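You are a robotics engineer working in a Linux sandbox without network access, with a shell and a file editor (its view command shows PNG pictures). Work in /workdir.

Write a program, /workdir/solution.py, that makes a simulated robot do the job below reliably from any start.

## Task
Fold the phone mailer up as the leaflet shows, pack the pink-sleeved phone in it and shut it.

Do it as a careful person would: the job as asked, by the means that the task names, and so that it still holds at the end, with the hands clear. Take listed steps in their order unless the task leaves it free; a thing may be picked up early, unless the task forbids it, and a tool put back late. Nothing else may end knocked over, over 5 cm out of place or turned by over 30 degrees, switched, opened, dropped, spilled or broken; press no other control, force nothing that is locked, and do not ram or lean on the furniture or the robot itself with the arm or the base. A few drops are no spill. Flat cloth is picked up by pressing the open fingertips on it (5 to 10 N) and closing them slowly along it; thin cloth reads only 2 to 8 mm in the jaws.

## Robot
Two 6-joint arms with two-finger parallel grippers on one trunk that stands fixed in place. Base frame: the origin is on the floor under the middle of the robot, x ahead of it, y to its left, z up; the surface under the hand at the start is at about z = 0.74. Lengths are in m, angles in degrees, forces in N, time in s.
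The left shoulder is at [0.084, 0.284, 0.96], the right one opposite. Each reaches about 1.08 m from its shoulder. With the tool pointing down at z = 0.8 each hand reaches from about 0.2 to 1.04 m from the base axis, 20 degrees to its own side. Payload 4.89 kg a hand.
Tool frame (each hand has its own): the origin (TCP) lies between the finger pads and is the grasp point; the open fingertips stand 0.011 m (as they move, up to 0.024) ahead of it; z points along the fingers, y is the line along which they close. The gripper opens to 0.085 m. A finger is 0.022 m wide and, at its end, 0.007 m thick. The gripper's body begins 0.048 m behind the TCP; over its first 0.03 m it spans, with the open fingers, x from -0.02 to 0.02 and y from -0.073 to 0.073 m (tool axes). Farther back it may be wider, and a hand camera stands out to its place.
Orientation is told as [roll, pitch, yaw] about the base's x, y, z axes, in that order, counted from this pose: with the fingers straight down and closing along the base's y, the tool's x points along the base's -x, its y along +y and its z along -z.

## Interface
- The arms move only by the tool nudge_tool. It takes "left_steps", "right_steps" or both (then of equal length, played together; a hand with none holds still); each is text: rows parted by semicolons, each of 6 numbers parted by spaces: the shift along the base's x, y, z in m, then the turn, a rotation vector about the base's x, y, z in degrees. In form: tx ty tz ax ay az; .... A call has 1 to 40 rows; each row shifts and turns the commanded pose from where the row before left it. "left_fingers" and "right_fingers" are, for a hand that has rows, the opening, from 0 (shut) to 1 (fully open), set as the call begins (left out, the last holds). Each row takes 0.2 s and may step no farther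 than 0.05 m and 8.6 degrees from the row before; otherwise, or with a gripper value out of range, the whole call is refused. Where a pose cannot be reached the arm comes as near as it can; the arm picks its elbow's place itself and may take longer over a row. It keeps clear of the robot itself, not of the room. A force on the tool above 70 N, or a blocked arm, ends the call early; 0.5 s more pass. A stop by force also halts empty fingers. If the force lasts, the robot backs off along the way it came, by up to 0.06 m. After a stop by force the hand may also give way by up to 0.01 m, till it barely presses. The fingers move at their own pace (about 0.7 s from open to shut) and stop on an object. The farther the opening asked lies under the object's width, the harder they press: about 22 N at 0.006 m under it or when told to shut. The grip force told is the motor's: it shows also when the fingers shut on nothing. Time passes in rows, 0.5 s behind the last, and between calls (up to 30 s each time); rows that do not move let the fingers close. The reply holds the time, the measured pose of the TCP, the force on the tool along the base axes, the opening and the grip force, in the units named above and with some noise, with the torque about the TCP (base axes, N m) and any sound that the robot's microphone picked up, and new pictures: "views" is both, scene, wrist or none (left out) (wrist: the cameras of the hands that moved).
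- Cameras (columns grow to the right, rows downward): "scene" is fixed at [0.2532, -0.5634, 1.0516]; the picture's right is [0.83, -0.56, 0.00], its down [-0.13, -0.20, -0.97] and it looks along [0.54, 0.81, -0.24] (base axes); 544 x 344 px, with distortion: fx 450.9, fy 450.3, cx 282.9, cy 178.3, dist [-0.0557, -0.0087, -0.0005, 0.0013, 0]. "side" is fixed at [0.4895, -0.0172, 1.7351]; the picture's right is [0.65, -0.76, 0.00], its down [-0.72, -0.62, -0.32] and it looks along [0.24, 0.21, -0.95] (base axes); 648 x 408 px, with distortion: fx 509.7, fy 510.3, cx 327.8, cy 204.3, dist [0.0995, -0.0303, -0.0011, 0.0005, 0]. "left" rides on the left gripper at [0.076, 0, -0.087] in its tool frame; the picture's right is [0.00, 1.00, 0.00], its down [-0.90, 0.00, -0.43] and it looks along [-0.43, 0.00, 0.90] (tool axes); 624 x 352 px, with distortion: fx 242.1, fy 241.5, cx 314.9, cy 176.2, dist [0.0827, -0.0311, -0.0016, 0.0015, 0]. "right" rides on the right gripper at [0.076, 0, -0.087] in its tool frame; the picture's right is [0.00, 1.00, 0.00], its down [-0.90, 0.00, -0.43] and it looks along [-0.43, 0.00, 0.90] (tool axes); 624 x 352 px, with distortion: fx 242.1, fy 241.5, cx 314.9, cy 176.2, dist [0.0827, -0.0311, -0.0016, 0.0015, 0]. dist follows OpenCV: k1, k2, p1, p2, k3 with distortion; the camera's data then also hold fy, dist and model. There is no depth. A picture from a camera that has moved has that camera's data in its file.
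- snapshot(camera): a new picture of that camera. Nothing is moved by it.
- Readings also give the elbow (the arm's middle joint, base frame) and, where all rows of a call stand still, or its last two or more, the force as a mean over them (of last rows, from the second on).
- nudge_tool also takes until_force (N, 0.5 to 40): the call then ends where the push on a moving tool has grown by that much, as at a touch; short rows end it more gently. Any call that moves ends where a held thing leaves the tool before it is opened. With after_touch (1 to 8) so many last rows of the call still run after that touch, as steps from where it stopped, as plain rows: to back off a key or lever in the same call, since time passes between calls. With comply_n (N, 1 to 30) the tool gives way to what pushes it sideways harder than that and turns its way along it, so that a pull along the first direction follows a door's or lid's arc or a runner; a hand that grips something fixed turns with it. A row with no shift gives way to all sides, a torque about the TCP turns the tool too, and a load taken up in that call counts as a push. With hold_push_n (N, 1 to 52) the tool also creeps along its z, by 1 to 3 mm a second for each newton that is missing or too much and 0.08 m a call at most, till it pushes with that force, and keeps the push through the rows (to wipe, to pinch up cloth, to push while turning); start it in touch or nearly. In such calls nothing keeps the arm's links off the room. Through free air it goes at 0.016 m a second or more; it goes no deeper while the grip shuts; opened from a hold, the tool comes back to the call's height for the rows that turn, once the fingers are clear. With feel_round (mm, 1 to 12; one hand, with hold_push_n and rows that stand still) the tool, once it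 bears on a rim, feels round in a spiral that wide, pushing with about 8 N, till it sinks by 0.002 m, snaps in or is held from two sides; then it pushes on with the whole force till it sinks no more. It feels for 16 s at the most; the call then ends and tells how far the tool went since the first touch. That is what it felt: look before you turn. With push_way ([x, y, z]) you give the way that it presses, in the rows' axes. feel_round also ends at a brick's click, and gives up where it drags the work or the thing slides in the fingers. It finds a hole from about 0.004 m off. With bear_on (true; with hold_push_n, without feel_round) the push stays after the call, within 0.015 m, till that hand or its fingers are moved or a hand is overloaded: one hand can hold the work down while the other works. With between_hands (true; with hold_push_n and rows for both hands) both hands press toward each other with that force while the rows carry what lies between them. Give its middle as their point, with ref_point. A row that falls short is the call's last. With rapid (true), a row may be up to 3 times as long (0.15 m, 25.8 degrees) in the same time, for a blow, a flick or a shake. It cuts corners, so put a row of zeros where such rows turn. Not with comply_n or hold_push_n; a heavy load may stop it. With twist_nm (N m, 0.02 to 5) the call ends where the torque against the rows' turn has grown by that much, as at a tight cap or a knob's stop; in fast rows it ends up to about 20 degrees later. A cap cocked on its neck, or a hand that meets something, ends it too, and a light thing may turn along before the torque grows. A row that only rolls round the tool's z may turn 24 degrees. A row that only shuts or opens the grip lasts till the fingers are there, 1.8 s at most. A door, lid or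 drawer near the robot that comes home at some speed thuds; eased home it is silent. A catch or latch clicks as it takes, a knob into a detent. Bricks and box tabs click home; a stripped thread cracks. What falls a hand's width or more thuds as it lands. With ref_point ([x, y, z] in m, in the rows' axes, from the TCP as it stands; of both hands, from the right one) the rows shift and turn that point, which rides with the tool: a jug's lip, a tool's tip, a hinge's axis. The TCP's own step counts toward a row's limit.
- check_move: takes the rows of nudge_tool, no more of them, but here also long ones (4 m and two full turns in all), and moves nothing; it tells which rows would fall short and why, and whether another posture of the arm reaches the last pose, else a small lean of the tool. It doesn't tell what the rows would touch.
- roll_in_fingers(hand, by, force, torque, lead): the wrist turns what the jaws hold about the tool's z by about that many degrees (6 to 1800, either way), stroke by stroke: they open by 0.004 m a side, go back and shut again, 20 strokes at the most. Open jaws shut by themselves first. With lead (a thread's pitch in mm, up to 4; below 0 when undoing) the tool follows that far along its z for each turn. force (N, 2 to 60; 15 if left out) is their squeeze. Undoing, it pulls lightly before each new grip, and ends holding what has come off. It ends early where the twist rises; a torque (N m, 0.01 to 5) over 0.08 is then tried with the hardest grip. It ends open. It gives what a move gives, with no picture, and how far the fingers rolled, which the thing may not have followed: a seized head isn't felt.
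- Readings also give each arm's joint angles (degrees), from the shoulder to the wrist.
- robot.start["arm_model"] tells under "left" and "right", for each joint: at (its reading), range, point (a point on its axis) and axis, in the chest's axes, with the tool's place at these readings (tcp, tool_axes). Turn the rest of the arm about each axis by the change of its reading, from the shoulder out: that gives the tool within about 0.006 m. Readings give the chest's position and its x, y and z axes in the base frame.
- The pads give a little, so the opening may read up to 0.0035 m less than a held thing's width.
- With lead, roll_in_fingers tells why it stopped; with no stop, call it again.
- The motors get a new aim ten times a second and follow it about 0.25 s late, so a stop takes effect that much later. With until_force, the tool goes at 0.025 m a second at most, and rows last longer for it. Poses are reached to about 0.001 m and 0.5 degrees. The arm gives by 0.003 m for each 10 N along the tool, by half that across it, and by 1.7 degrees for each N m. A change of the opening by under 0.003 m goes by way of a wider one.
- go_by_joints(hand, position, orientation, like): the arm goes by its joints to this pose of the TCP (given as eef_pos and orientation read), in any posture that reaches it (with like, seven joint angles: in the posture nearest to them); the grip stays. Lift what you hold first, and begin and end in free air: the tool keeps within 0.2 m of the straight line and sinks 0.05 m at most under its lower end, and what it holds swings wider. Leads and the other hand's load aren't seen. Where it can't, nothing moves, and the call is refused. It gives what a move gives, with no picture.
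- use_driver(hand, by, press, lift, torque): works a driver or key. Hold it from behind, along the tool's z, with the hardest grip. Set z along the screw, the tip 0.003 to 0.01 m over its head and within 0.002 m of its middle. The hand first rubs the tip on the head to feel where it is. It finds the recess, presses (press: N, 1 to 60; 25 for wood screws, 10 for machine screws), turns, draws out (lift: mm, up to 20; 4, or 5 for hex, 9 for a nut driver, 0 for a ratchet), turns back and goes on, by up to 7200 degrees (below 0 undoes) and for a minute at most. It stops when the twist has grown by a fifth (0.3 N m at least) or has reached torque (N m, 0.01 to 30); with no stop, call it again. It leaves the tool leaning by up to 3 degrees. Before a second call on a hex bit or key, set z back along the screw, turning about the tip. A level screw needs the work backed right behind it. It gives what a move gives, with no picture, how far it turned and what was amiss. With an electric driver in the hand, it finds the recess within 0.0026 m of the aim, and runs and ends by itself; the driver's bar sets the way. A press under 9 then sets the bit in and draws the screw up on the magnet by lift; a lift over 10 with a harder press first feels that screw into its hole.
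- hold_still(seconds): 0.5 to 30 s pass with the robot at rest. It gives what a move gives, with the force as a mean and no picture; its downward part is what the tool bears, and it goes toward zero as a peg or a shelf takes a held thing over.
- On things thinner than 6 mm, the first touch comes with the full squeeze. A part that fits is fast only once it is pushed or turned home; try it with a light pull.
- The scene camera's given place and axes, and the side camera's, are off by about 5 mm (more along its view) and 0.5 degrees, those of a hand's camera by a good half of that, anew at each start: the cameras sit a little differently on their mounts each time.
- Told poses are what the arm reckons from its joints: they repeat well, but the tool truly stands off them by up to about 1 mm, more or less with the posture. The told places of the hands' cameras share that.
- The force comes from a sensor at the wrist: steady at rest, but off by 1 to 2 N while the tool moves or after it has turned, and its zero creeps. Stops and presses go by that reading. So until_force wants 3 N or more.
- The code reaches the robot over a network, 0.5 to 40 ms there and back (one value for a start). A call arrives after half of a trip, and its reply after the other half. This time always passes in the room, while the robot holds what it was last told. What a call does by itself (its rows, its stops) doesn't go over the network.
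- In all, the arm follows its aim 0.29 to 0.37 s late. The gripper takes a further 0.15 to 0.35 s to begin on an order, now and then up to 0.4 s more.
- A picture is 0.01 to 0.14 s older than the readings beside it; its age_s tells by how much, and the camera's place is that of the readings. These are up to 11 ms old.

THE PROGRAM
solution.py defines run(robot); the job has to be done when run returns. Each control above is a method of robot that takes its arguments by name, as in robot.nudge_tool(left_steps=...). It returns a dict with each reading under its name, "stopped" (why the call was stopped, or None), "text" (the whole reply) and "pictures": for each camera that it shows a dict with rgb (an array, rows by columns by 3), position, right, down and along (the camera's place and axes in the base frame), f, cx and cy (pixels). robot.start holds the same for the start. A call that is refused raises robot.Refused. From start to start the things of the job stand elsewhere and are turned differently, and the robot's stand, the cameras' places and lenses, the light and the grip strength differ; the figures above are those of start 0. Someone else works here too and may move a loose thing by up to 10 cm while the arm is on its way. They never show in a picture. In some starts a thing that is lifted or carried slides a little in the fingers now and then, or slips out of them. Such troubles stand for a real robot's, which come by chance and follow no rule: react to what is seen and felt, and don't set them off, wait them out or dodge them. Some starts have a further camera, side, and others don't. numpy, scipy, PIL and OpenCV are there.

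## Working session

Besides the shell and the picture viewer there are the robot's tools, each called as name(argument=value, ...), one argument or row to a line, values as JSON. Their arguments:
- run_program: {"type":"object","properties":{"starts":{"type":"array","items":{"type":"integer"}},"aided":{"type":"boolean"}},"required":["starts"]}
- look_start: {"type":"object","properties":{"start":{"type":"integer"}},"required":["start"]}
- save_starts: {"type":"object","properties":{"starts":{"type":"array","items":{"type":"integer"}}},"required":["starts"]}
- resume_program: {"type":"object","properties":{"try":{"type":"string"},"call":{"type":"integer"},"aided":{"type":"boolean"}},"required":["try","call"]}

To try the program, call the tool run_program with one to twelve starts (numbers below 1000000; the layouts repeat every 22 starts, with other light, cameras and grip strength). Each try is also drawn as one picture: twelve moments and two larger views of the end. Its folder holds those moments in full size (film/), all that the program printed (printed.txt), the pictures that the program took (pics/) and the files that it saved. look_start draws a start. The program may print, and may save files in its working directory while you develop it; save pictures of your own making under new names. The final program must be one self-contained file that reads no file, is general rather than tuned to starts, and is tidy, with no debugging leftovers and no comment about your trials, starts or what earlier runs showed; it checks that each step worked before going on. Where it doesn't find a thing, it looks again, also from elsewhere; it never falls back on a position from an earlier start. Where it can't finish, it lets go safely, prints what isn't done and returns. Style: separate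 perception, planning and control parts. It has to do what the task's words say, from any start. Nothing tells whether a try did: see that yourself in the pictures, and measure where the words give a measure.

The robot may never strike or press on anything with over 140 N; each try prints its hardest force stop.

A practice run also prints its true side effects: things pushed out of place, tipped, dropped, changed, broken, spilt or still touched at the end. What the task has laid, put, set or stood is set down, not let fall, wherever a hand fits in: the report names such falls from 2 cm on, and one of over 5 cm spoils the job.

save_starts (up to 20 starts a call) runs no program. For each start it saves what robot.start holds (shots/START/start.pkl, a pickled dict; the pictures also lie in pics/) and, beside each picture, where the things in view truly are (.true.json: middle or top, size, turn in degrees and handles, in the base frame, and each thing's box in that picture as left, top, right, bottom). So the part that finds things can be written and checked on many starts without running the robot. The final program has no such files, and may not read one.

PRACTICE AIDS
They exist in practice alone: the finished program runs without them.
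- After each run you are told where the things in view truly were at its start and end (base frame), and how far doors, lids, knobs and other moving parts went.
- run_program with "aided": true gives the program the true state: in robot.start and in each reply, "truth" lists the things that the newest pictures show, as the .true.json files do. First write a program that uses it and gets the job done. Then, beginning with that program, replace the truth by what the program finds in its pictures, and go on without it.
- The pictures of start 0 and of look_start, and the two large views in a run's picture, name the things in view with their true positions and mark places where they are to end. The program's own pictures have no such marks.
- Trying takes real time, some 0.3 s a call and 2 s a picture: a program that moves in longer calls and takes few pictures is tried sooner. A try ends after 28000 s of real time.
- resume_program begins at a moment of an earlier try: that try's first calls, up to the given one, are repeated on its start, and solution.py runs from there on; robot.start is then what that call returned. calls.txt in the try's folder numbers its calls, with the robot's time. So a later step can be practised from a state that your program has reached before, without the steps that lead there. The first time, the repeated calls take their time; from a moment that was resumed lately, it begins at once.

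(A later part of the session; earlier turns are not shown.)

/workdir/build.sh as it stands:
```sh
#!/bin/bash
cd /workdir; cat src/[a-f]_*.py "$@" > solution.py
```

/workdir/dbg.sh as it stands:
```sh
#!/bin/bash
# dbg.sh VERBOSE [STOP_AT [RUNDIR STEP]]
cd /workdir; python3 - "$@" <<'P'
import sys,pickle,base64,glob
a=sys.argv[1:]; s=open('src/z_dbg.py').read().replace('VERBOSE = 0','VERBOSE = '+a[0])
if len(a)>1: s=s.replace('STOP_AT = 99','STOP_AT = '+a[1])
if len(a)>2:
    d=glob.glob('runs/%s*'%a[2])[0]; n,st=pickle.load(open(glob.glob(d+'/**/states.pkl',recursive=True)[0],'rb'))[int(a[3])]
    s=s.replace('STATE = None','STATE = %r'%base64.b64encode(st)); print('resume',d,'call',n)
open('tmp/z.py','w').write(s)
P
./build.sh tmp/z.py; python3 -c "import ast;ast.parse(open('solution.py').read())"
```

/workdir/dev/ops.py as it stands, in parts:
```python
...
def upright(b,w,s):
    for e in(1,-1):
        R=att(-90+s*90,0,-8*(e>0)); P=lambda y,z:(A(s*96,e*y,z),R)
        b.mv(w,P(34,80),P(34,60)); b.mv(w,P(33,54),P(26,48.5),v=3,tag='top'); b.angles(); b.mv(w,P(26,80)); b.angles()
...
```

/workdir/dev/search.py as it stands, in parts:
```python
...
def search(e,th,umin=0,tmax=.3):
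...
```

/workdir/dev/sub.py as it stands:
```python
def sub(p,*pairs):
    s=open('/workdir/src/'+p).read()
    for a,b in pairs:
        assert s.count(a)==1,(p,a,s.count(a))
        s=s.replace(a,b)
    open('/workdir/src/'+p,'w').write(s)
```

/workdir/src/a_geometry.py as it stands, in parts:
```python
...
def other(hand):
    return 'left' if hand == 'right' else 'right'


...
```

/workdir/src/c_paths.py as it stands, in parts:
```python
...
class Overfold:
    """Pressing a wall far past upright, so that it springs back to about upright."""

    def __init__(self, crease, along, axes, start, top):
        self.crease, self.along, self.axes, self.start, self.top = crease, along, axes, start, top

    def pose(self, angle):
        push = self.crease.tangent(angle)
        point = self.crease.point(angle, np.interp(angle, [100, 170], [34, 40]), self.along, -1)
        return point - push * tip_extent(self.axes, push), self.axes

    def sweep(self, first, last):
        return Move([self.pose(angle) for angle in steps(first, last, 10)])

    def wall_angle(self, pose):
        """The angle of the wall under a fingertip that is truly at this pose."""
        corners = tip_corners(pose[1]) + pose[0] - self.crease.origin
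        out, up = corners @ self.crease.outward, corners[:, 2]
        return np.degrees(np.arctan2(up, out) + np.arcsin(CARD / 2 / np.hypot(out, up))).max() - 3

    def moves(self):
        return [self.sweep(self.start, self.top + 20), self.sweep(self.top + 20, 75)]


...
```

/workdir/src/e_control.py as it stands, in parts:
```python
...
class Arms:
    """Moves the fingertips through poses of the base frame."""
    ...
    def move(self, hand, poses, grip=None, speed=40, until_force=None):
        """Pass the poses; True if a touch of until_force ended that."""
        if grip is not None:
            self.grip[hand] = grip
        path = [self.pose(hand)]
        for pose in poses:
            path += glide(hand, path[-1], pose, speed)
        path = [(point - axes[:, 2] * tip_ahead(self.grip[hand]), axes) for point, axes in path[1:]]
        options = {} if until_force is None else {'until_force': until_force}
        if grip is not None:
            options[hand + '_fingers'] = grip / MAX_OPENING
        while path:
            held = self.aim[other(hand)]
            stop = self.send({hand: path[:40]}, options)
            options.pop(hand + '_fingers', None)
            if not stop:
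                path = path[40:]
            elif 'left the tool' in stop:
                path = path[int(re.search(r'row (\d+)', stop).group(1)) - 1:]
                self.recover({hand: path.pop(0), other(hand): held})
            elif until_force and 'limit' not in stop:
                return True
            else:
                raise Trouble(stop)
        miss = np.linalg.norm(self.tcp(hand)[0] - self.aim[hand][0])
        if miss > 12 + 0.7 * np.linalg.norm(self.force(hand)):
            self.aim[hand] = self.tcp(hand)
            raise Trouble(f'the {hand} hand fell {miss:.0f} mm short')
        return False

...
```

View /workdir/runs/049_start55/film.png

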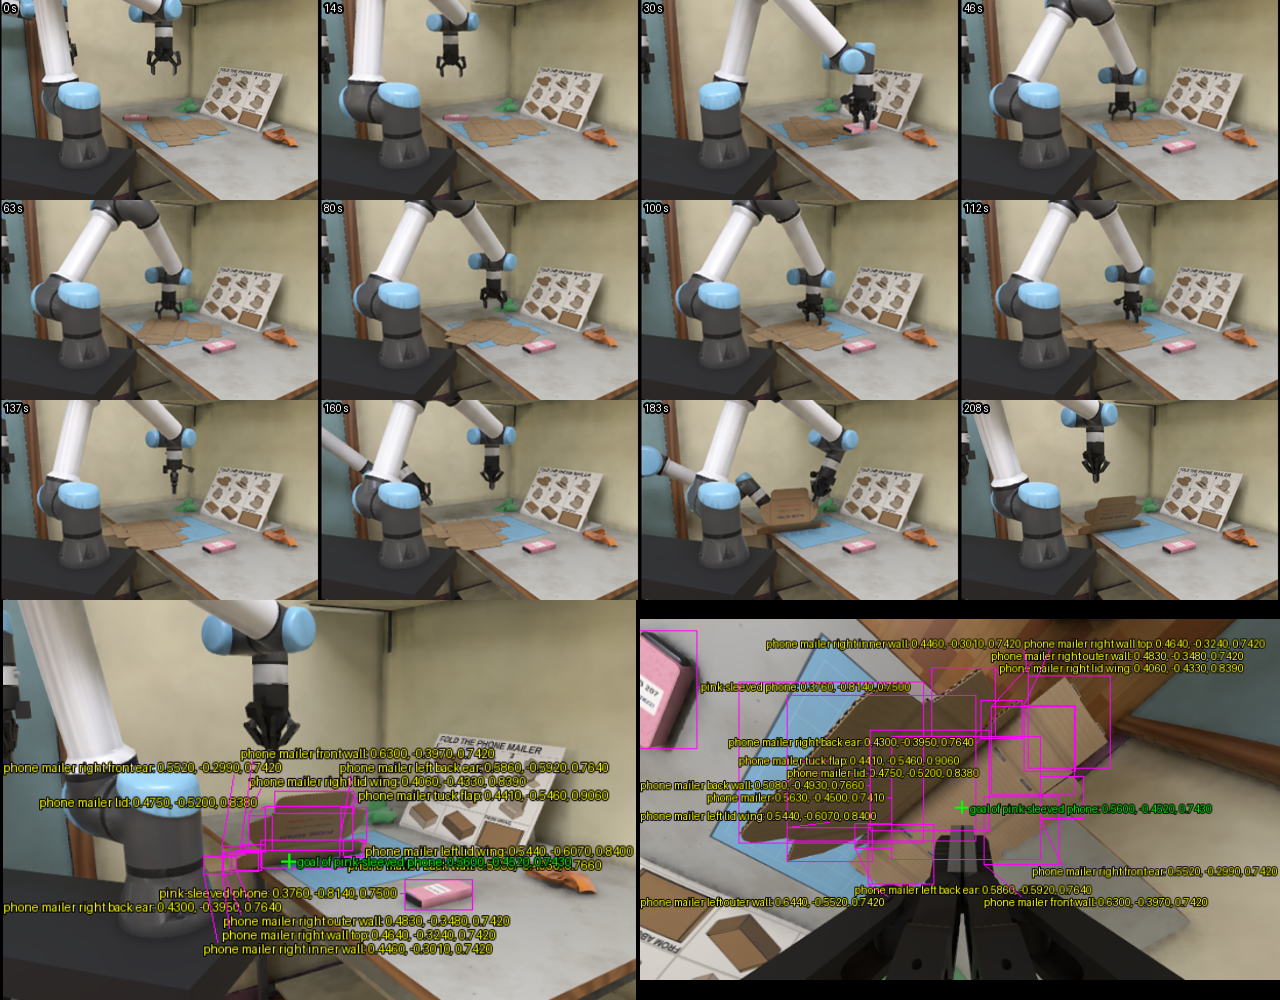

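```bash
cd /workdir; for s in 32 50; do echo == $s; awk '/^# 4 /{p=1} /^# 5 /{p=0} p' runs/047_start$s/log.txt | tail -14; done; for s in 27 34 48; do echo == $s; awk '/^# 3 /{p=1} p' runs/049_start$s/log.txt | grep -E 'BW=1[0-9][0-9]|err'; done
```

```text
== 32
124 n l(-160.1 -60.6 170.6) F(-0.2 0.1 -0.2) o0 H(-0.6 7.3 26.1)
125 n l(-35.1 -130.7 1.3) F(-0.1 0.2 0.5) o0 H(-1.6 7.1 26.0)
126 n l(-34.8 -123.2 0.8) F(1.1 -10.3 2.0) o0 H(-1.0 7.8 25.2)
127 n l(-34.8 -123.2 0.8) F(0.4 -16.2 3.6) o0 H(-1.3 7.9 25.2)
128 n l(-35.4 -107.9 37.2) F(-2.1 -14.4 5.8) o0 H(-1.6 9.3 25.1) FW=44
129 n l(-35.9 -110.9 45.3) F(0.2 0.5 -0.5) o0 H(-1.2 8.2 25.2) FW=17
130 n l(-35.7 -126.9 5.9) F(-0.0 0.5 -0.5) o0 H(-1.4 7.9 26.1)
131 n l(-30.3 -55.7 42.0) F(-1.7 -3.8 -0.3) o0 H(-0.4 7.5 26.0) FW=110
132 n l(-35.2 -33.1 28.1) F(-0.1 -14.9 6.6) o0 H(-1.5 8.6 25.0) FW=143 LFE=-16 RFE=-16
133 n l(-35.2 -30.8 25.7) F(0.6 -12.7 5.6) o0 H(-1.4 8.9 24.8) FW=147 LFE=-28 RFE=-28
134 h l(-35.5 -28.7 25.2) F(1.0 -8.4 3.8) o0 H(-1.7 8.2 25.3) FW=149 LFE=-37 RFE=-37
135 n l(-36.2 -79.4 31.9) F(-0.1 0.9 -1.0) o0 H(-1.7 7.1 25.5) FW=89 LFE=-19 RFE=-19
136 n l(-70.2 -105.1 91.4) F(-0.4 0.4 -0.7) o0 H(-1.8 6.8 25.5)
137 s err(-1.7 0.1 0.4)
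== 50
198 n r(-158.9 -59.7 170.3) F(0.4 0.3 -0.5) o0 H(-0.4 11.6 26.8)
199 n r(-34.3 -130.4 0.4) F(-0.3 -0.2 -0.3) o0 H(-0.9 11.6 27.3)
200 n r(-34.4 -122.0 1.8) F(-1.0 -10.5 -0.4) o0 H(-1.5 10.7 27.0) FW=2
201 n r(-35.0 -121.5 2.5) F(0.1 -15.9 -0.8) o0 H(-1.3 11.8 27.8)
202 n r(-34.8 -106.3 38.3) F(-0.3 -10.8 2.4) o0 H(-1.5 11.6 27.2) FW=46
203 n r(-34.6 -110.8 45.1) F(-0.1 0.3 -0.5) o0 H(-1.4 11.7 26.8) FW=18
204 n r(-34.1 -126.6 5.8) F(-0.4 0.3 0.4) o0 H(-0.6 11.4 28.7)
205 n r(-28.8 -56.2 43.8) F(-3.3 -3.3 2.8) o0 H(-0.3 11.1 28.6) FW=108
206 n r(-34.2 -33.2 29.0) F(0.5 -12.3 8.0) o0 H(-1.7 11.0 28.1) FW=142 LFE=-13 RFE=-13
207 n r(-34.5 -30.2 26.5) F(1.1 -11.1 10.8) o0 H(-1.7 11.4 28.0) FW=147 LFE=-27 RFE=-27
208 h r(-34.7 -28.6 24.9) F(-0.6 -6.5 7.3) o0 H(-1.3 11.1 28.1) FW=150 LFE=-40 RFE=-40
209 n r(-34.1 -79.6 31.8) F(-0.9 1.6 1.6) o0 H(-0.6 10.3 28.6) FW=89 LFE=-21 RFE=-21
210 n r(-69.0 -104.9 91.1) F(-0.9 0.7 0.0) o0 H(-1.4 9.3 28.3)
211 s err(-1.1 -1.0 0.3)
== 27
99 s err(1.3 -0.4 0.2)
107 s err(1.0 -1.4 0.1)
108 s err(0.3 0.7 -0.1)
122 n l(-49.9 62.3 43.9) F(0.2 3.2 -1.3) o0 H(3.1 -5.5 30.8) BW=101
123 n l(-51.3 32.9 28.9) F(3.1 19.0 7.8) o0 H(3.0 -7.0 30.7) BW=141 LBE=-12 L=-31 RBE=-12
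124 n l(-51.3 29.9 25.4) F(2.9 19.2 14.0) o0 H(2.8 -6.6 30.9) LBE=-27 BW=147 L=-39 RBE=-27
125 n l(-51.3 28.9 23.7) F(2.1 17.5 13.2) o0 H(3.2 -7.0 31.2) LBE=-38 BW=150 L=-43 RBE=-38
126 h l(-51.4 26.3 21.4) F(1.3 12.2 11.4) o0 H(3.2 -7.7 31.3) LBE=-51 L=-49 BW=153 RBE=-54
127 n l(-50.6 79.3 31.7) F(3.2 -0.5 -2.8) o0 H(1.1 -5.6 31.4) LBE=-28 BW=100 L=-25 RBE=-30
129 s err(1.3 1.6 -1.1)
== 34
66 s err(0.6 -1.1 0.0)
74 s err(0.6 -1.3 0.3)
75 s err(0.8 -1.1 0.3)
88 n r(49.7 62.3 42.9) F(0.7 3.4 -0.8) o0 H(-1.1 -8.7 27.7) BW=104
89 n r(50.9 34.0 28.5) F(-2.6 19.2 9.6) o0 H(-1.2 -12.7 28.2) RBE=-14 BW=142 L=-32 LBE=-14
90 n r(50.7 31.1 24.6) F(-2.3 22.1 16.0) o0 H(-1.5 -13.1 27.7) RBE=-31 BW=148 L=-41 LBE=-31
91 n r(51.0 29.1 21.5) F(-1.2 19.1 12.1) o0 H(-1.8 -13.3 28.0) RBE=-50 L=-48 BW=153 LBE=-50
93 n r(49.8 79.0 30.6) F(-2.6 -0.9 -1.0) o0 H(-1.6 -12.4 29.0) RBE=-28 BW=100 L=-25 LBE=-31
95 s err(-0.4 -0.1 1.4)
== 48
54 s err(0.7 0.9 0.1)
63 s err(1.5 0.0 -0.4)
64 s err(0.6 1.4 -0.4)
79 n l(-50.7 62.6 43.1) F(-3.3 4.3 1.0) o0 H(4.2 -5.0 29.2) BW=101
80 n l(-51.2 33.6 28.4) F(-0.2 19.2 10.3) o0 H(5.5 -8.4 29.4) BW=141 LBE=-12 L=-31 RBE=-12
81 n l(-51.3 30.9 24.6) F(0.6 22.2 16.7) o0 H(5.2 -8.9 29.1) LBE=-28 BW=147 L=-40 RBE=-28
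82 h l(-51.4 27.3 20.9) F(-0.9 13.1 11.8) o0 H(5.3 -9.2 29.1) LBE=-52 L=-49 BW=153 RBE=-53
83 n l(-49.5 79.3 30.9) F(-0.5 -0.4 -0.5) o0 H(5.6 -7.5 29.8) BW=100 LBE=-28 L=-25 RBE=-29
85 s err(1.6 2.3 -1.6)
```

```bash
cd /workdir; cat > tmp/p.py <<'P'
exec(open('dev/sub.py').read())
sub('c_paths.py',
 ('''    """Pressing a wall far past upright, so that it springs back to about upright."""
''','''    """Pressing a wall far past upright, so that it springs back to about upright.

    Toward the end the finger draws in to the crease: its friction then turns the
    push downward, and the box does not slide.
    """
'''),
 ("np.interp(angle, [100, 170], [34, 40])","np.interp(angle, [100, 130, 170], [34, 40, 34])"))
sub('e_control.py',
 ('''        while path:
            held =''','''        jolts = 0
        while path:
            held ='''),
 ('''            elif 'left the tool' in stop:
                path = path[int(re.search(r'row (\\d+)', stop).group(1)) - 1:]
''','''            elif 'left the tool' in stop or f'({other(hand)} hand)' in stop and (jolts := jolts + 1) < 3:
                path = path[int(re.search(r'row (\\d+)', stop).group(1)) - 1:]
'''))
P
python3 tmp/p.py; sed -n 40,75p src/e_control.py; grep -h 'STOP' runs/04[5-9]*/log.txt | sed 's/.*STOP//' | sed 's/row [0-9]*/row N/' | sort | uniq -c
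```

```text
        self.clicks += sum(line.count('click') for line in re.findall(r'heard:.*', reply['text']))

    def wait(self, seconds):
        self.take(self.robot.hold_still(seconds=seconds))

    def move(self, hand, poses, grip=None, speed=40, until_force=None):
        """Pass the poses; True if a touch of until_force ended that."""
        if grip is not None:
            self.grip[hand] = grip
        path = [self.pose(hand)]
        for pose in poses:
            path += glide(hand, path[-1], pose, speed)
        path = [(point - axes[:, 2] * tip_ahead(self.grip[hand]), axes) for point, axes in path[1:]]
        options = {} if until_force is None else {'until_force': until_force}
        if grip is not None:
            options[hand + '_fingers'] = grip / MAX_OPENING
        jolts = 0
        while path:
            held = self.aim[other(hand)]
            stop = self.send({hand: path[:40]}, options)
            options.pop(hand + '_fingers', None)
            if not stop:
                path = path[40:]
            elif 'left the tool' in stop or f'({other(hand)} hand)' in stop and (jolts := jolts + 1) < 3:
                path = path[int(re.search(r'row (\d+)', stop).group(1)) - 1:]
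                self.recover({hand: path.pop(0), other(hand): held})
            elif until_force and 'limit' not in stop:
                return True
            else:
                raise Trouble(stop)
        miss = np.linalg.norm(self.tcp(hand)[0] - self.aim[hand][0])
        if miss > 12 + 0.7 * np.linalg.norm(self.force(hand)):
            self.aim[hand] = self.tcp(hand)
            raise Trouble(f'the {hand} hand fell {miss:.0f} mm short')
        return False

     31  stopped in row N (left hand): the force on the tool changed
      1  stopped in row N (left hand): the force on the tool passed i
      4  stopped in row N (left hand): the held thing left the tool; 
     52  stopped in row N (right hand): the force on the tool change
      1  stopped in row N (right hand): the force on the tool changed
      5  stopped in row N (right hand): the held thing left the tool;
```

```bash
cd /workdir
./dbg.sh 0
```

```text
(no output)
```

run_program(
  starts=[27,30,31,55,34,36,37,38,39,40,41,42],
  aided=true,
)

```text
start 27: the program ran to its end; ended at 857 s after 427 calls; force stops 0; side effects: none; picture: runs/050_start27/film.png
truly, at the start (base frame, m): phone mailer middle [0.752, 0.131, 0.741], turned -71.0 degrees; pink-sleeved phone middle [0.857, 0.428, 0.75], turned 55.0 degrees; phone mailer inside top [0.756, 0.133, 0.743], turned -71.0 degrees; phone mailer left inner wall middle [0.69, 0.31, 0.741], turned to 0.0 degrees (shut 90.0, open 0.0); phone mailer left wall top middle [0.699, 0.282, 0.741], turned to 0.0 degrees (shut 90.0, open 0.0); phone mailer left outer wall middle [0.709, 0.254, 0.741], turned to -0.0 degrees (shut 90.0, open 0.0); phone mailer left front ear middle [0.631, 0.222, 0.741], turned to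 -0.0 degrees (shut 90.0, open 0.0); phone mailer left back ear middle [0.79, 0.278, 0.741], turned to 0.0 degrees (shut 90.0, open 0.0); phone mailer right front ear middle [0.714, -0.015, 0.741], turned to -0.0 degrees (shut 90.0, open 0.0); phone mailer left lid wing middle [0.877, 0.293, 0.741], turned to 0.0 degrees (shut 90.0, open 0.0); phone mailer front wall middle [0.672, 0.103, 0.741], turned to 0.0 degrees (shut 90.0, open 0.0); phone mailer right wall top middle [0.805, -0.02, 0.741], turned to 0.0 degrees (shut 90.0, open 0.0); phone mailer right outer wall middle [0.795, 0.009, 0.741], turned to -0.0 degrees (shut 90.0, open 0.0); phone mailer right inner wall middle [0.815, -0.047, 0.741], turned to 0.0 degrees (shut 90.0, open 0.0); phone mailer back wall middle [0.833, 0.16, 0.741], turned to -0.0 degrees (shut 90.0, open 0.0)
truly, at the end (base frame, m): phone mailer middle [0.684, 0.038, 0.741], turned -87.0 degrees; pink-sleeved phone middle [0.683, 0.045, 0.753], turned 3.0 degrees; phone mailer left wall top middle [0.678, 0.138, 0.795], turned to 89.5 degrees (shut 90.0, open 0.0); phone mailer left lid wing middle [0.678, 0.127, 0.775], turned to 100.3 degrees (shut 90.0, open 0.0); phone mailer front wall middle [0.624, 0.035, 0.768], turned to 87.3 degrees (shut 90.0, open 0.0); phone mailer tuck flap middle [0.627, 0.035, 0.77], turned to 90.0 degrees (shut 90.0, open 0.0); phone mailer left outer wall middle [0.678, 0.142, 0.768], turned to 89.5 degrees (shut 90.0, open 0.0); phone mailer left inner wall middle [0.678, 0.135, 0.769], turned to 89.8 degrees (shut 90.0, open 0.0); phone mailer right wall top middle [0.689, -0.062, 0.795], turned to 86.6 degrees (shut 90.0, open 0.0); phone mailer lid middle [0.684, 0.038, 0.794], turned to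 89.4 degrees (shut 90.0, open 0.0); phone mailer left back ear middle [0.71, 0.14, 0.766], turned to 89.7 degrees (shut 90.0, open 0.0); phone mailer right lid wing middle [0.688, -0.05, 0.775], turned to 100.5 degrees (shut 90.0, open 0.0); phone mailer right outer wall middle [0.69, -0.065, 0.768], turned to 89.5 degrees (shut 90.0, open 0.0); phone mailer right inner wall middle [0.689, -0.058, 0.769], turned to 92.6 degrees (shut 90.0, open 0.0); phone mailer back wall middle [0.742, 0.042, 0.768], turned to 91.4 degrees (shut 90.0, open 0.0)
truly, parts that move: phone mailer left inner wall turns from 90 (shut) to 0 (open) degrees: 0 at the start, 0 to 99.1 on the way, 89.8 at the end; phone mailer left wall top turns from 90 (shut) to 0 (open) degrees: 0 at the start, 0 to 98.7 on the way, 89.5 at the end; phone mailer left outer wall turns from 90 (shut) to 0 (open) degrees: -0 at the start, -0 to 90.8 on the way, 89.5 at the end; phone mailer left front ear turns from 90 (shut) to 0 (open) degrees: -0 at the start, -34.7 to 162.6 on the way, 89.7 at the end; phone mailer left back ear turns from 90 (shut) to 0 (open) degrees: 0 at the start, -50 to 163.2 on the way, 89.7 at the end; phone mailer right front ear turns from 90 (shut) to 0 (open) degrees: -0 at the start, -34.7 to 161.6 on the way, 89.5 at the end; phone mailer left lid wing turns from 90 (shut) to 0 (open) degrees: 0 at the start, 0 to 172 on the way, 100.3 at the end; phone mailer front wall turns from 90 (shut) to 0 (open) degrees: 0 at the start, -0.2 to 148.2 on the way, 87.3 at the end
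plan l-1 (671.2 39.0 270.7)
calib [100, 111, 108, 115, 94, 79, 80, 107] z 739.8 r(-2.5 -4.0 -3.2 0.4 0.2 0.1) l(0.6 0.1 -2.3 0.1 -0.2 0.3)
2@10 within reach err(0.9 -0.5 0.2) 
3@93 back wall err(0.9 0.7 -0.6) BW=88 LBE=-27 L=-23 RBE=-29
4@124 front wall err(0.6 -0.2 0.1) FW=89 LFE=-18 RFE=-18
5@154 two ears err(1.0 0.8 -0.3) LBE=98 LFE=96
7@192 two ears err(-0.3 0.7 -0.5) RBE=97 RFE=97
   !!257 heard: click, click
8@225 side wall err(-1.9 0.4 -0.6) RBE=90 RFE=90 RIW=93 ROW=89 RWT=86
   !!301 heard: click, click
10@263 side wall err(0.0 -0.5 -0.1) LBE=90 LFE=90 LIW=90 LOW=89 LWT=89
11@313 the lid err(0.7 0.0 -0.2) LLW=100
13@333 the lid err(-1.7 0.9 -0.1) RLW=101
14@364 tuck flap err(-1.8 0.6 -0.2) BW=84 L=-19
   phone left True (858.7 425.2 739.8) (1.7 -2.8 -0.2)
   in box (-1.1 -0.4 3.0) -1.1
15@372 the phone err(-1.8 0.7 -0.2) TF=45
16@394 the lid err(0.2 -0.0 -0.5) BW=91 L=89 TF=90
DONE t=852

start 30: the program ran to its end; ended at 1006 s after 488 calls; force stops 0; side effects: none; picture: runs/050_start30/film.png
truly, at the start (base frame, m): phone mailer middle [0.479, -0.571, 0.741], turned -108.0 degrees; pink-sleeved phone middle [0.674, -0.317, 0.75], turned -116.0 degrees; phone mailer inside top [0.482, -0.572, 0.743], turned -108.0 degrees; phone mailer front wall middle [0.397, -0.545, 0.741], turned to 0.0 degrees (shut 90.0, open 0.0); phone mailer back wall middle [0.56, -0.597, 0.741], turned to -0.0 degrees (shut 90.0, open 0.0); phone mailer left outer wall middle [0.518, -0.447, 0.741], turned to -0.0 degrees (shut 90.0, open 0.0); phone mailer left front ear middle [0.436, -0.426, 0.741], turned to -0.0 degrees (shut 90.0, open 0.0); phone mailer right outer wall middle [0.439, -0.695, 0.741], turned to -0.0 degrees (shut 90.0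, open 0.0); phone mailer left back ear middle [0.597, -0.477, 0.741], turned to 0.0 degrees (shut 90.0, open 0.0); phone mailer left wall top middle [0.527, -0.419, 0.741], turned to 0.0 degrees (shut 90.0, open 0.0); phone mailer right front ear middle [0.36, -0.666, 0.741], turned to -0.0 degrees (shut 90.0, open 0.0); phone mailer right back ear middle [0.521, -0.717, 0.741], turned to 0.0 degrees (shut 90.0, open 0.0); phone mailer right wall top middle [0.43, -0.724, 0.741], turned to 0.0 degrees (shut 90.0, open 0.0); phone mailer left inner wall middle [0.536, -0.391, 0.741], turned to 0.0 degrees (shut 90.0, open 0.0); phone mailer lid middle [0.64, -0.622, 0.741], turned to -0.0 degrees (shut 90.0, open 0.0); phone mailer right inner wall middle [0.421, -0.752, 0.741], turned to 0.0 degrees (shut 90.0, open 0.0)
truly, at the end (base frame, m): phone mailer middle [0.654, -0.402, 0.741], turned -85.0 degrees; pink-sleeved phone middle [0.654, -0.405, 0.753], turned -174.0 degrees; phone mailer inside top [0.658, -0.402, 0.743], turned -85.0 degrees; phone mailer tuck flap middle [0.598, -0.407, 0.771], turned to 90.2 degrees (shut 90.0, open 0.0); phone mailer front wall middle [0.595, -0.407, 0.768], turned to 89.6 degrees (shut 90.0, open 0.0); phone mailer lid middle [0.655, -0.402, 0.794], turned to 89.4 degrees (shut 90.0, open 0.0); phone mailer left wall top middle [0.646, -0.302, 0.795], turned to 88.1 degrees (shut 90.0, open 0.0); phone mailer left front ear middle [0.613, -0.305, 0.767], turned to 89.5 degrees (shut 90.0, open 0.0); phone mailer right wall top middle [0.662, -0.502, 0.795], turned to 89.7 degrees (shut 90.0, open 0.0); phone mailer left lid wing middle [0.646, -0.314, 0.775], turned to 100.1 degrees (shut 90.0, open 0.0); phone mailer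 left inner wall middle [0.646, -0.306, 0.769], turned to 91.1 degrees (shut 90.0, open 0.0); phone mailer left outer wall middle [0.645, -0.299, 0.768], turned to 89.5 degrees (shut 90.0, open 0.0); phone mailer right inner wall middle [0.662, -0.498, 0.769], turned to 89.5 degrees (shut 90.0, open 0.0); phone mailer right outer wall middle [0.663, -0.505, 0.768], turned to 89.5 degrees (shut 90.0, open 0.0); phone mailer left back ear middle [0.678, -0.3, 0.766], turned to 89.5 degrees (shut 90.0, open 0.0); phone mailer back wall middle [0.712, -0.397, 0.768], turned to 90.8 degrees (shut 90.0, open 0.0)
truly, parts that move: phone mailer front wall turns from 90 (shut) to 0 (open) degrees: 0 at the start, 0 to 149 on the way, 89.6 at the end; phone mailer back wall turns from 90 (shut) to 0 (open) degrees: -0 at the start, -0 to 153.4 on the way, 90.8 at the end; phone mailer left outer wall turns from 90 (shut) to 0 (open) degrees: -0 at the start, -0 to 90.8 on the way, 89.5 at the end; phone mailer left front ear turns from 90 (shut) to 0 (open) degrees: -0 at the start, -38.2 to 161.4 on the way, 89.5 at the end; phone mailer right outer wall turns from 90 (shut) to 0 (open) degrees: -0 at the start, -0.1 to 90.9 on the way, 89.5 at the end; phone mailer left back ear turns from 90 (shut) to 0 (open) degrees: 0 at the start, -50.5 to 163 on the way, 89.5 at the end; phone mailer left wall top turns from 90 (shut) to 0 (open) degrees: 0 at the start, 0 to 99.2 on the way, 88.1 at the end; phone mailer right front ear turns from 90 (shut) to 0 (open) degrees: -0 at the start, -38.2 to 159.7 on the way, 89.5 at the end
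plan r-1 (503.9 -463.5 124.4) r+1 (582.3 -400.7 274.4) r-1 (582.3 -400.7 114.4) r+1 (582.3 -400.7 274.4) r+1 (653.0 -401.4 274.4)
   phone right True (672.0 -319.7 740.0) (-2.0 -2.7 0.4)
   track75 r 40 [15] False err(8.1 -42.6 -26.4)
calib [70, 62, 86, 65] z 739.3 r(0.9 -2.1 -3.8 0.1 -0.2 0.2)
2@29 within reach err(-0.8 0.9 0.1) 
3@116 back wall err(-0.0 1.9 -0.8) BW=88 LBE=-27 L=-27 RBE=-30
4@145 front wall err(-1.1 0.7 1.5) FW=89 LFE=-20 RFE=-20
5@174 two ears err(-0.0 0.7 -0.1) LBE=97 LFE=96
7@223 two ears err(0.2 1.6 -0.2) RBE=97 RFE=94
   !!284 heard: click, click
8@256 side wall err(-0.8 1.7 -0.2) RBE=90 RFE=90 RIW=89 ROW=89 RWT=90
   !!348 heard: click, click
10@304 side wall err(1.2 1.1 0.1) LBE=90 LFE=90 LIW=91 LOW=89 LWT=88
11@354 the lid err(1.1 1.1 0.1) LLW=100 L=-23
13@385 the lid err(-1.0 1.5 -0.1) RLW=101
14@416 tuck flap err(-1.3 1.4 -0.2) BW=85
   phone right True (344.5 -836.5 739.3) (-3.5 1.5 0.0)
   in box (1.1 -0.6 3.0) 0.5
15@424 the phone err(0.1 2.2 0.4) TF=45
16@455 the lid err(0.3 1.6 0.3) BW=91 L=89 TF=90
DONE t=1002

start 31: the program ran to its end; ended at 803 s after 408 calls; force stops 0; side effects: none; picture: runs/050_start31/film.png
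truly, at the start (base frame, m): phone mailer middle [0.719, 0.025, 0.741], turned -92.0 degrees; pink-sleeved phone middle [0.719, 0.349, 0.75], turned 103.0 degrees; phone mailer inside top [0.723, 0.025, 0.743], turned -92.0 degrees; phone mailer right front ear middle [0.63, -0.097, 0.741], turned to -0.0 degrees (shut 90.0, open 0.0); phone mailer right inner wall middle [0.711, -0.164, 0.741], turned to 0.0 degrees (shut 90.0, open 0.0); phone mailer right wall top middle [0.712, -0.134, 0.741], turned to 0.0 degrees (shut 90.0, open 0.0); phone mailer right outer wall middle [0.714, -0.105, 0.741], turned to -0.0 degrees (shut 90.0, open 0.0); phone mailer left front ear middle [0.64, 0.155, 0.741], turned to -0.0 degrees (shut 90.0, open 0.0); phone mailer left inner wall middle [0.727, 0.214, 0.741], turned to 0.0 degrees (shut 90.0, open 0.0); phone mailer left wall top middle [0.726, 0.185, 0.741], turned to 0.0 degrees (shut 90.0, open 0.0); phone mailer right back ear middle [0.798, -0.104, 0.741], turned to 0.0 degrees (shut 90.0, open 0.0); phone mailer front wall middle [0.634, 0.029, 0.741], turned to 0.0 degrees (shut 90.0, open 0.0); phone mailer left outer wall middle [0.725, 0.155, 0.741], turned to -0.0 degrees (shut 90.0, open 0.0); phone mailer back wall middle [0.805, 0.022, 0.741], turned to -0.0 degrees (shut 90.0, open 0.0); phone mailer right lid wing middle [0.885, -0.093, 0.741], turned to 0.0 degrees (shut 90.0, open 0.0); phone mailer left back ear middle [0.809, 0.147, 0.741], turned to 0.0 degrees (shut 90.0, open 0.0)
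truly, at the end (base frame, m): phone mailer middle [0.671, 0.043, 0.741], turned -91.0 degrees; pink-sleeved phone middle [0.67, 0.044, 0.753], turned 178.0 degrees; phone mailer inside top [0.675, 0.043, 0.743], turned -91.0 degrees; phone mailer left wall top middle [0.673, 0.144, 0.795], turned to 88.2 degrees (shut 90.0, open 0.0); phone mailer tuck flap middle [0.614, 0.045, 0.771], turned to 90.9 degrees (shut 90.0, open 0.0); phone mailer front wall middle [0.611, 0.045, 0.768], turned to 88.8 degrees (shut 90.0, open 0.0); phone mailer left lid wing middle [0.671, 0.132, 0.775], turned to 100.4 degrees (shut 90.0, open 0.0); phone mailer left outer wall middle [0.673, 0.147, 0.768], turned to 89.5 degrees (shut 90.0, open 0.0); phone mailer left inner wall middle [0.673, 0.14, 0.769], turned to 91.0 degrees (shut 90.0, open 0.0); phone mailer right wall top middle [0.669, -0.057, 0.795], turned to 86.7 degrees (shut 90.0, open 0.0); phone mailer lid middle [0.671, 0.043, 0.794], turned to 88.7 degrees (shut 90.0, open 0.0); phone mailer right lid wing middle [0.668, -0.045, 0.775], turned to 100.8 degrees (shut 90.0, open 0.0); phone mailer right outer wall middle [0.669, -0.06, 0.768], turned to 89.5 degrees (shut 90.0, open 0.0); phone mailer right inner wall middle [0.669, -0.053, 0.769], turned to 92.5 degrees (shut 90.0, open 0.0); phone mailer right back ear middle [0.701, -0.057, 0.766], turned to 89.5 degrees (shut 90.0, open 0.0); phone mailer back wall middle [0.729, 0.042, 0.768], turned to 91.4 degrees (shut 90.0, open 0.0)
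truly, parts that move: phone mailer right front ear turns from 90 (shut) to 0 (open) degrees: -0 at the start, -38.2 to 162.3 on the way, 89.5 at the end; phone mailer right inner wall turns from 90 (shut) to 0 (open) degrees: 0 at the start, 0 to 108.1 on the way, 92.5 at the end; phone mailer right wall top turns from 90 (shut) to 0 (open) degrees: 0 at the start, 0 to 98.2 on the way, 86.7 at the end; phone mailer right outer wall turns from 90 (shut) to 0 (open) degrees: -0 at the start, -0 to 90.9 on the way, 89.5 at the end; phone mailer left front ear turns from 90 (shut) to 0 (open) degrees: -0 at the start, -38.2 to 159.9 on the way, 89.8 at the end; phone mailer left inner wall turns from 90 (shut) to 0 (open) degrees: 0 at the start, 0 to 109.5 on the way, 91 at the end; phone mailer left wall top turns from 90 (shut) to 0 (open) degrees: 0 at the start, -0.5 to 98 on the way, 88.2 at the end; phone mailer right back ear turns from 90 (shut) to 0 (open) degrees: 0 at the start, -54.1 to 161.5 on the way, 89.5 at the end
plan l-1 (662.1 40.5 269.5)
calib [101, 98, 103, 108, 114, 82, 75, 78] z 739.6 r(3.0 0.3 2.7 0.3 0.2 -0.2) l(0.6 -0.3 -3.7 0.3 -0.1 -0.1)
2@10 within reach err(-0.0 -0.8 0.1) 
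3@73 back wall err(0.0 -0.2 -0.6) BW=88 LBE=-27 L=-25 RBE=-30
4@103 front wall err(-1.3 0.3 0.3) FW=89 LFE=-20 RFE=-20
5@133 two ears err(-0.5 1.0 0.2) LBE=96 LFE=95
7@171 two ears err(-0.4 0.7 -0.2) BW=86 RBE=96 RFE=95
   !!238 heard: click, click
8@204 side wall err(0.0 0.7 -0.1) RBE=90 RFE=90 RIW=92 ROW=90 RWT=87
   !!286 heard: click, click
10@244 side wall err(0.0 0.4 0.3) LBE=90 LFE=90 LIW=91 LOW=89 LWT=88
11@294 the lid err(0.2 0.5 -0.2) LLW=100 L=-22
13@314 the lid err(-2.7 0.9 -0.6) BW=90 L=-24 RLW=101
14@345 tuck flap err(-3.0 1.0 -0.4) BW=84 L=-21
   phone left True (721.6 350.4 739.6) (2.6 1.4 -0.2)
   in box (-0.8 -1.1 3.0) -0.9
15@353 the phone err(-3.0 0.9 -0.5) TF=44
16@375 the lid err(-1.9 0.8 -0.2) BW=91 L=89 TF=91
DONE t=799

start 55: the program ran to its end; ended at 933 s after 460 calls; force stops 1, the hardest at 159 N; side effects: none; picture: runs/050_start55/film.png
truly, at the start (base frame, m): phone mailer middle [0.566, -0.563, 0.741], turned -151.0 degrees; pink-sleeved phone middle [0.682, -0.351, 0.75], turned 13.0 degrees; phone mailer inside top [0.568, -0.566, 0.743], turned -151.0 degrees; phone mailer front wall middle [0.526, -0.488, 0.741], turned to 0.0 degrees (shut 90.0, open 0.0); phone mailer right outer wall middle [0.452, -0.625, 0.741], turned to -0.0 degrees (shut 90.0, open 0.0); phone mailer right front ear middle [0.416, -0.549, 0.741], turned to -0.0 degrees (shut 90.0, open 0.0); phone mailer right wall top middle [0.426, -0.639, 0.741], turned to 0.0 degrees (shut 90.0, open 0.0); phone mailer right inner wall middle [0.4, -0.654, 0.741], turned to 0.0 degrees (shut 90.0, open 0.0); phone mailer back wall middle [0.607, -0.638, 0.741], turned to -0.0 degrees (shut 90.0, open 0.0); phone mailer right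 back ear middle [0.496, -0.697, 0.741], turned to 0.0 degrees (shut 90.0, open 0.0); phone mailer left front ear middle [0.637, -0.429, 0.741], turned to -0.0 degrees (shut 90.0, open 0.0); phone mailer left outer wall middle [0.681, -0.501, 0.741], turned to -0.0 degrees (shut 90.0, open 0.0); phone mailer right lid wing middle [0.551, -0.766, 0.741], turned to 0.0 degrees (shut 90.0, open 0.0); phone mailer lid middle [0.648, -0.712, 0.741], turned to -0.0 degrees (shut 90.0, open 0.0); phone mailer left back ear middle [0.717, -0.577, 0.741], turned to 0.0 degrees (shut 90.0, open 0.0); phone mailer left wall top middle [0.707, -0.486, 0.741], turned to 0.0 degrees (shut 90.0, open 0.0)
truly, at the end (base frame, m): phone mailer middle [0.689, -0.409, 0.741], turned -76.0 degrees; pink-sleeved phone middle [0.688, -0.407, 0.753], turned 15.0 degrees; phone mailer inside top [0.693, -0.408, 0.743], turned -76.0 degrees; phone mailer front wall middle [0.632, -0.424, 0.768], turned to 89.9 degrees (shut 90.0, open 0.0); phone mailer tuck flap middle [0.635, -0.423, 0.77], turned to 87.7 degrees (shut 90.0, open 0.0); phone mailer left front ear middle [0.632, -0.321, 0.767], turned to 89.5 degrees (shut 90.0, open 0.0); phone mailer left wall top middle [0.664, -0.312, 0.795], turned to 88.2 degrees (shut 90.0, open 0.0); phone mailer lid middle [0.691, -0.409, 0.794], turned to 91.7 degrees (shut 90.0, open 0.0); phone mailer left lid wing middle [0.668, -0.323, 0.775], turned to 100.3 degrees (shut 90.0, open 0.0); phone mailer left inner wall middle [0.665, -0.316, 0.769], turned to 91.0 degrees (shut 90.0, open 0.0); phone mailer left outer wall middle [0.663, -0.309, 0.768], turned to 89.5 degrees (shut 90.0, open 0.0); phone mailer right front ear middle [0.682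, -0.515, 0.767], turned to 89.5 degrees (shut 90.0, open 0.0); phone mailer right wall top middle [0.714, -0.506, 0.795], turned to 88.7 degrees (shut 90.0, open 0.0); phone mailer left back ear middle [0.696, -0.304, 0.767], turned to 89.5 degrees (shut 90.0, open 0.0); phone mailer right inner wall middle [0.713, -0.503, 0.769], turned to 90.5 degrees (shut 90.0, open 0.0); phone mailer right outer wall middle [0.715, -0.51, 0.768], turned to 89.5 degrees (shut 90.0, open 0.0)
truly, parts that move: phone mailer front wall turns from 90 (shut) to 0 (open) degrees: 0 at the start, 0 to 150.6 on the way, 89.9 at the end; phone mailer right outer wall turns from 90 (shut) to 0 (open) degrees: -0 at the start, -0.1 to 90.8 on the way, 89.5 at the end; phone mailer right front ear turns from 90 (shut) to 0 (open) degrees: -0 at the start, -44.3 to 161.6 on the way, 89.5 at the end; phone mailer right wall top turns from 90 (shut) to 0 (open) degrees: 0 at the start, -0.1 to 98.2 on the way, 88.7 at the end; phone mailer right inner wall turns from 90 (shut) to 0 (open) degrees: 0 at the start, -0.1 to 109.5 on the way, 90.5 at the end; phone mailer back wall turns from 90 (shut) to 0 (open) degrees: -0 at the start, -0 to 154.2 on the way, 89 at the end; phone mailer right back ear turns from 90 (shut) to 0 (open) degrees: 0 at the start, -57.1 to 163.8 on the way, 89.5 at the end; phone mailer left front ear turns from 90 (shut) to 0 (open) degrees: -0 at the start, -44.3 to 158.1 on the way, 89.5 at the end
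plan r-1 (555.9 -450.3 124.3) r+1 (652.5 -370.2 284.3) r-1 (652.5 -370.2 124.3) r+1 (652.5 -370.2 274.3) r+1 (687.3 -406.0 284.3)
   phone right True (680.3 -355.0 740.0) (-1.7 -4.0 -0.5)
   track45 r 40 [12] False err(11.7 -50.5 -25.9)
calib [72, 67, 80, 71] z 740.2 r(0.8 0.5 -0.7 -0.1 0.1 -0.1)
2@23 within reach err(0.7 -0.5 -0.1) 
3@86 back wall err(0.8 -0.7 -0.2) BW=89 LBE=-28 L=-26 RBE=-32
4@114 front wall err(1.2 0.8 0.6) FW=90 LFE=-23 RFE=-23
   !!162 right hand out of reach, approached as far as the arm can: row 3 (row 3: the arm would mee
   !!162 stopped in row 4 (left hand): the force on the tool passed its limit at 159 N (the reading
5@144 two ears err(-4.0 0.4 -0.1) BW=84 LBE=95 LFE=94
7@195 two ears err(-0.6 1.3 0.0) BW=87 RBE=98 RFE=96
   !!256 heard: click, click
8@228 side wall err(-1.0 1.4 0.2) RBE=90 RFE=90 RIW=90 ROW=90 RWT=89
   !!323 heard: click, click
10@277 side wall err(1.7 -4.2 -0.7) LBE=90 LFE=90 LIW=91 LOW=89 LWT=88
11@326 the lid err(1.4 -4.6 -0.5) BW=91 LLW=100 L=-24
13@357 the lid err(-2.7 0.7 0.1) L=-26 RLW=101
14@388 tuck flap err(-2.7 0.2 0.0) BW=85 L=-22
   phone right True (378.4 -816.9 740.2) (1.4 -1.9 0.5)
   in box (1.6 -1.9 3.0) 0.5
15@396 the phone err(-1.1 1.7 0.6) TF=45
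16@427 the lid err(-1.8 1.1 0.4) BW=89 L=92 TF=88
DONE t=929

start 34: the program ran to its end; ended at 786 s after 391 calls; force stops 0; side effects: none; picture: runs/050_start34/film.png
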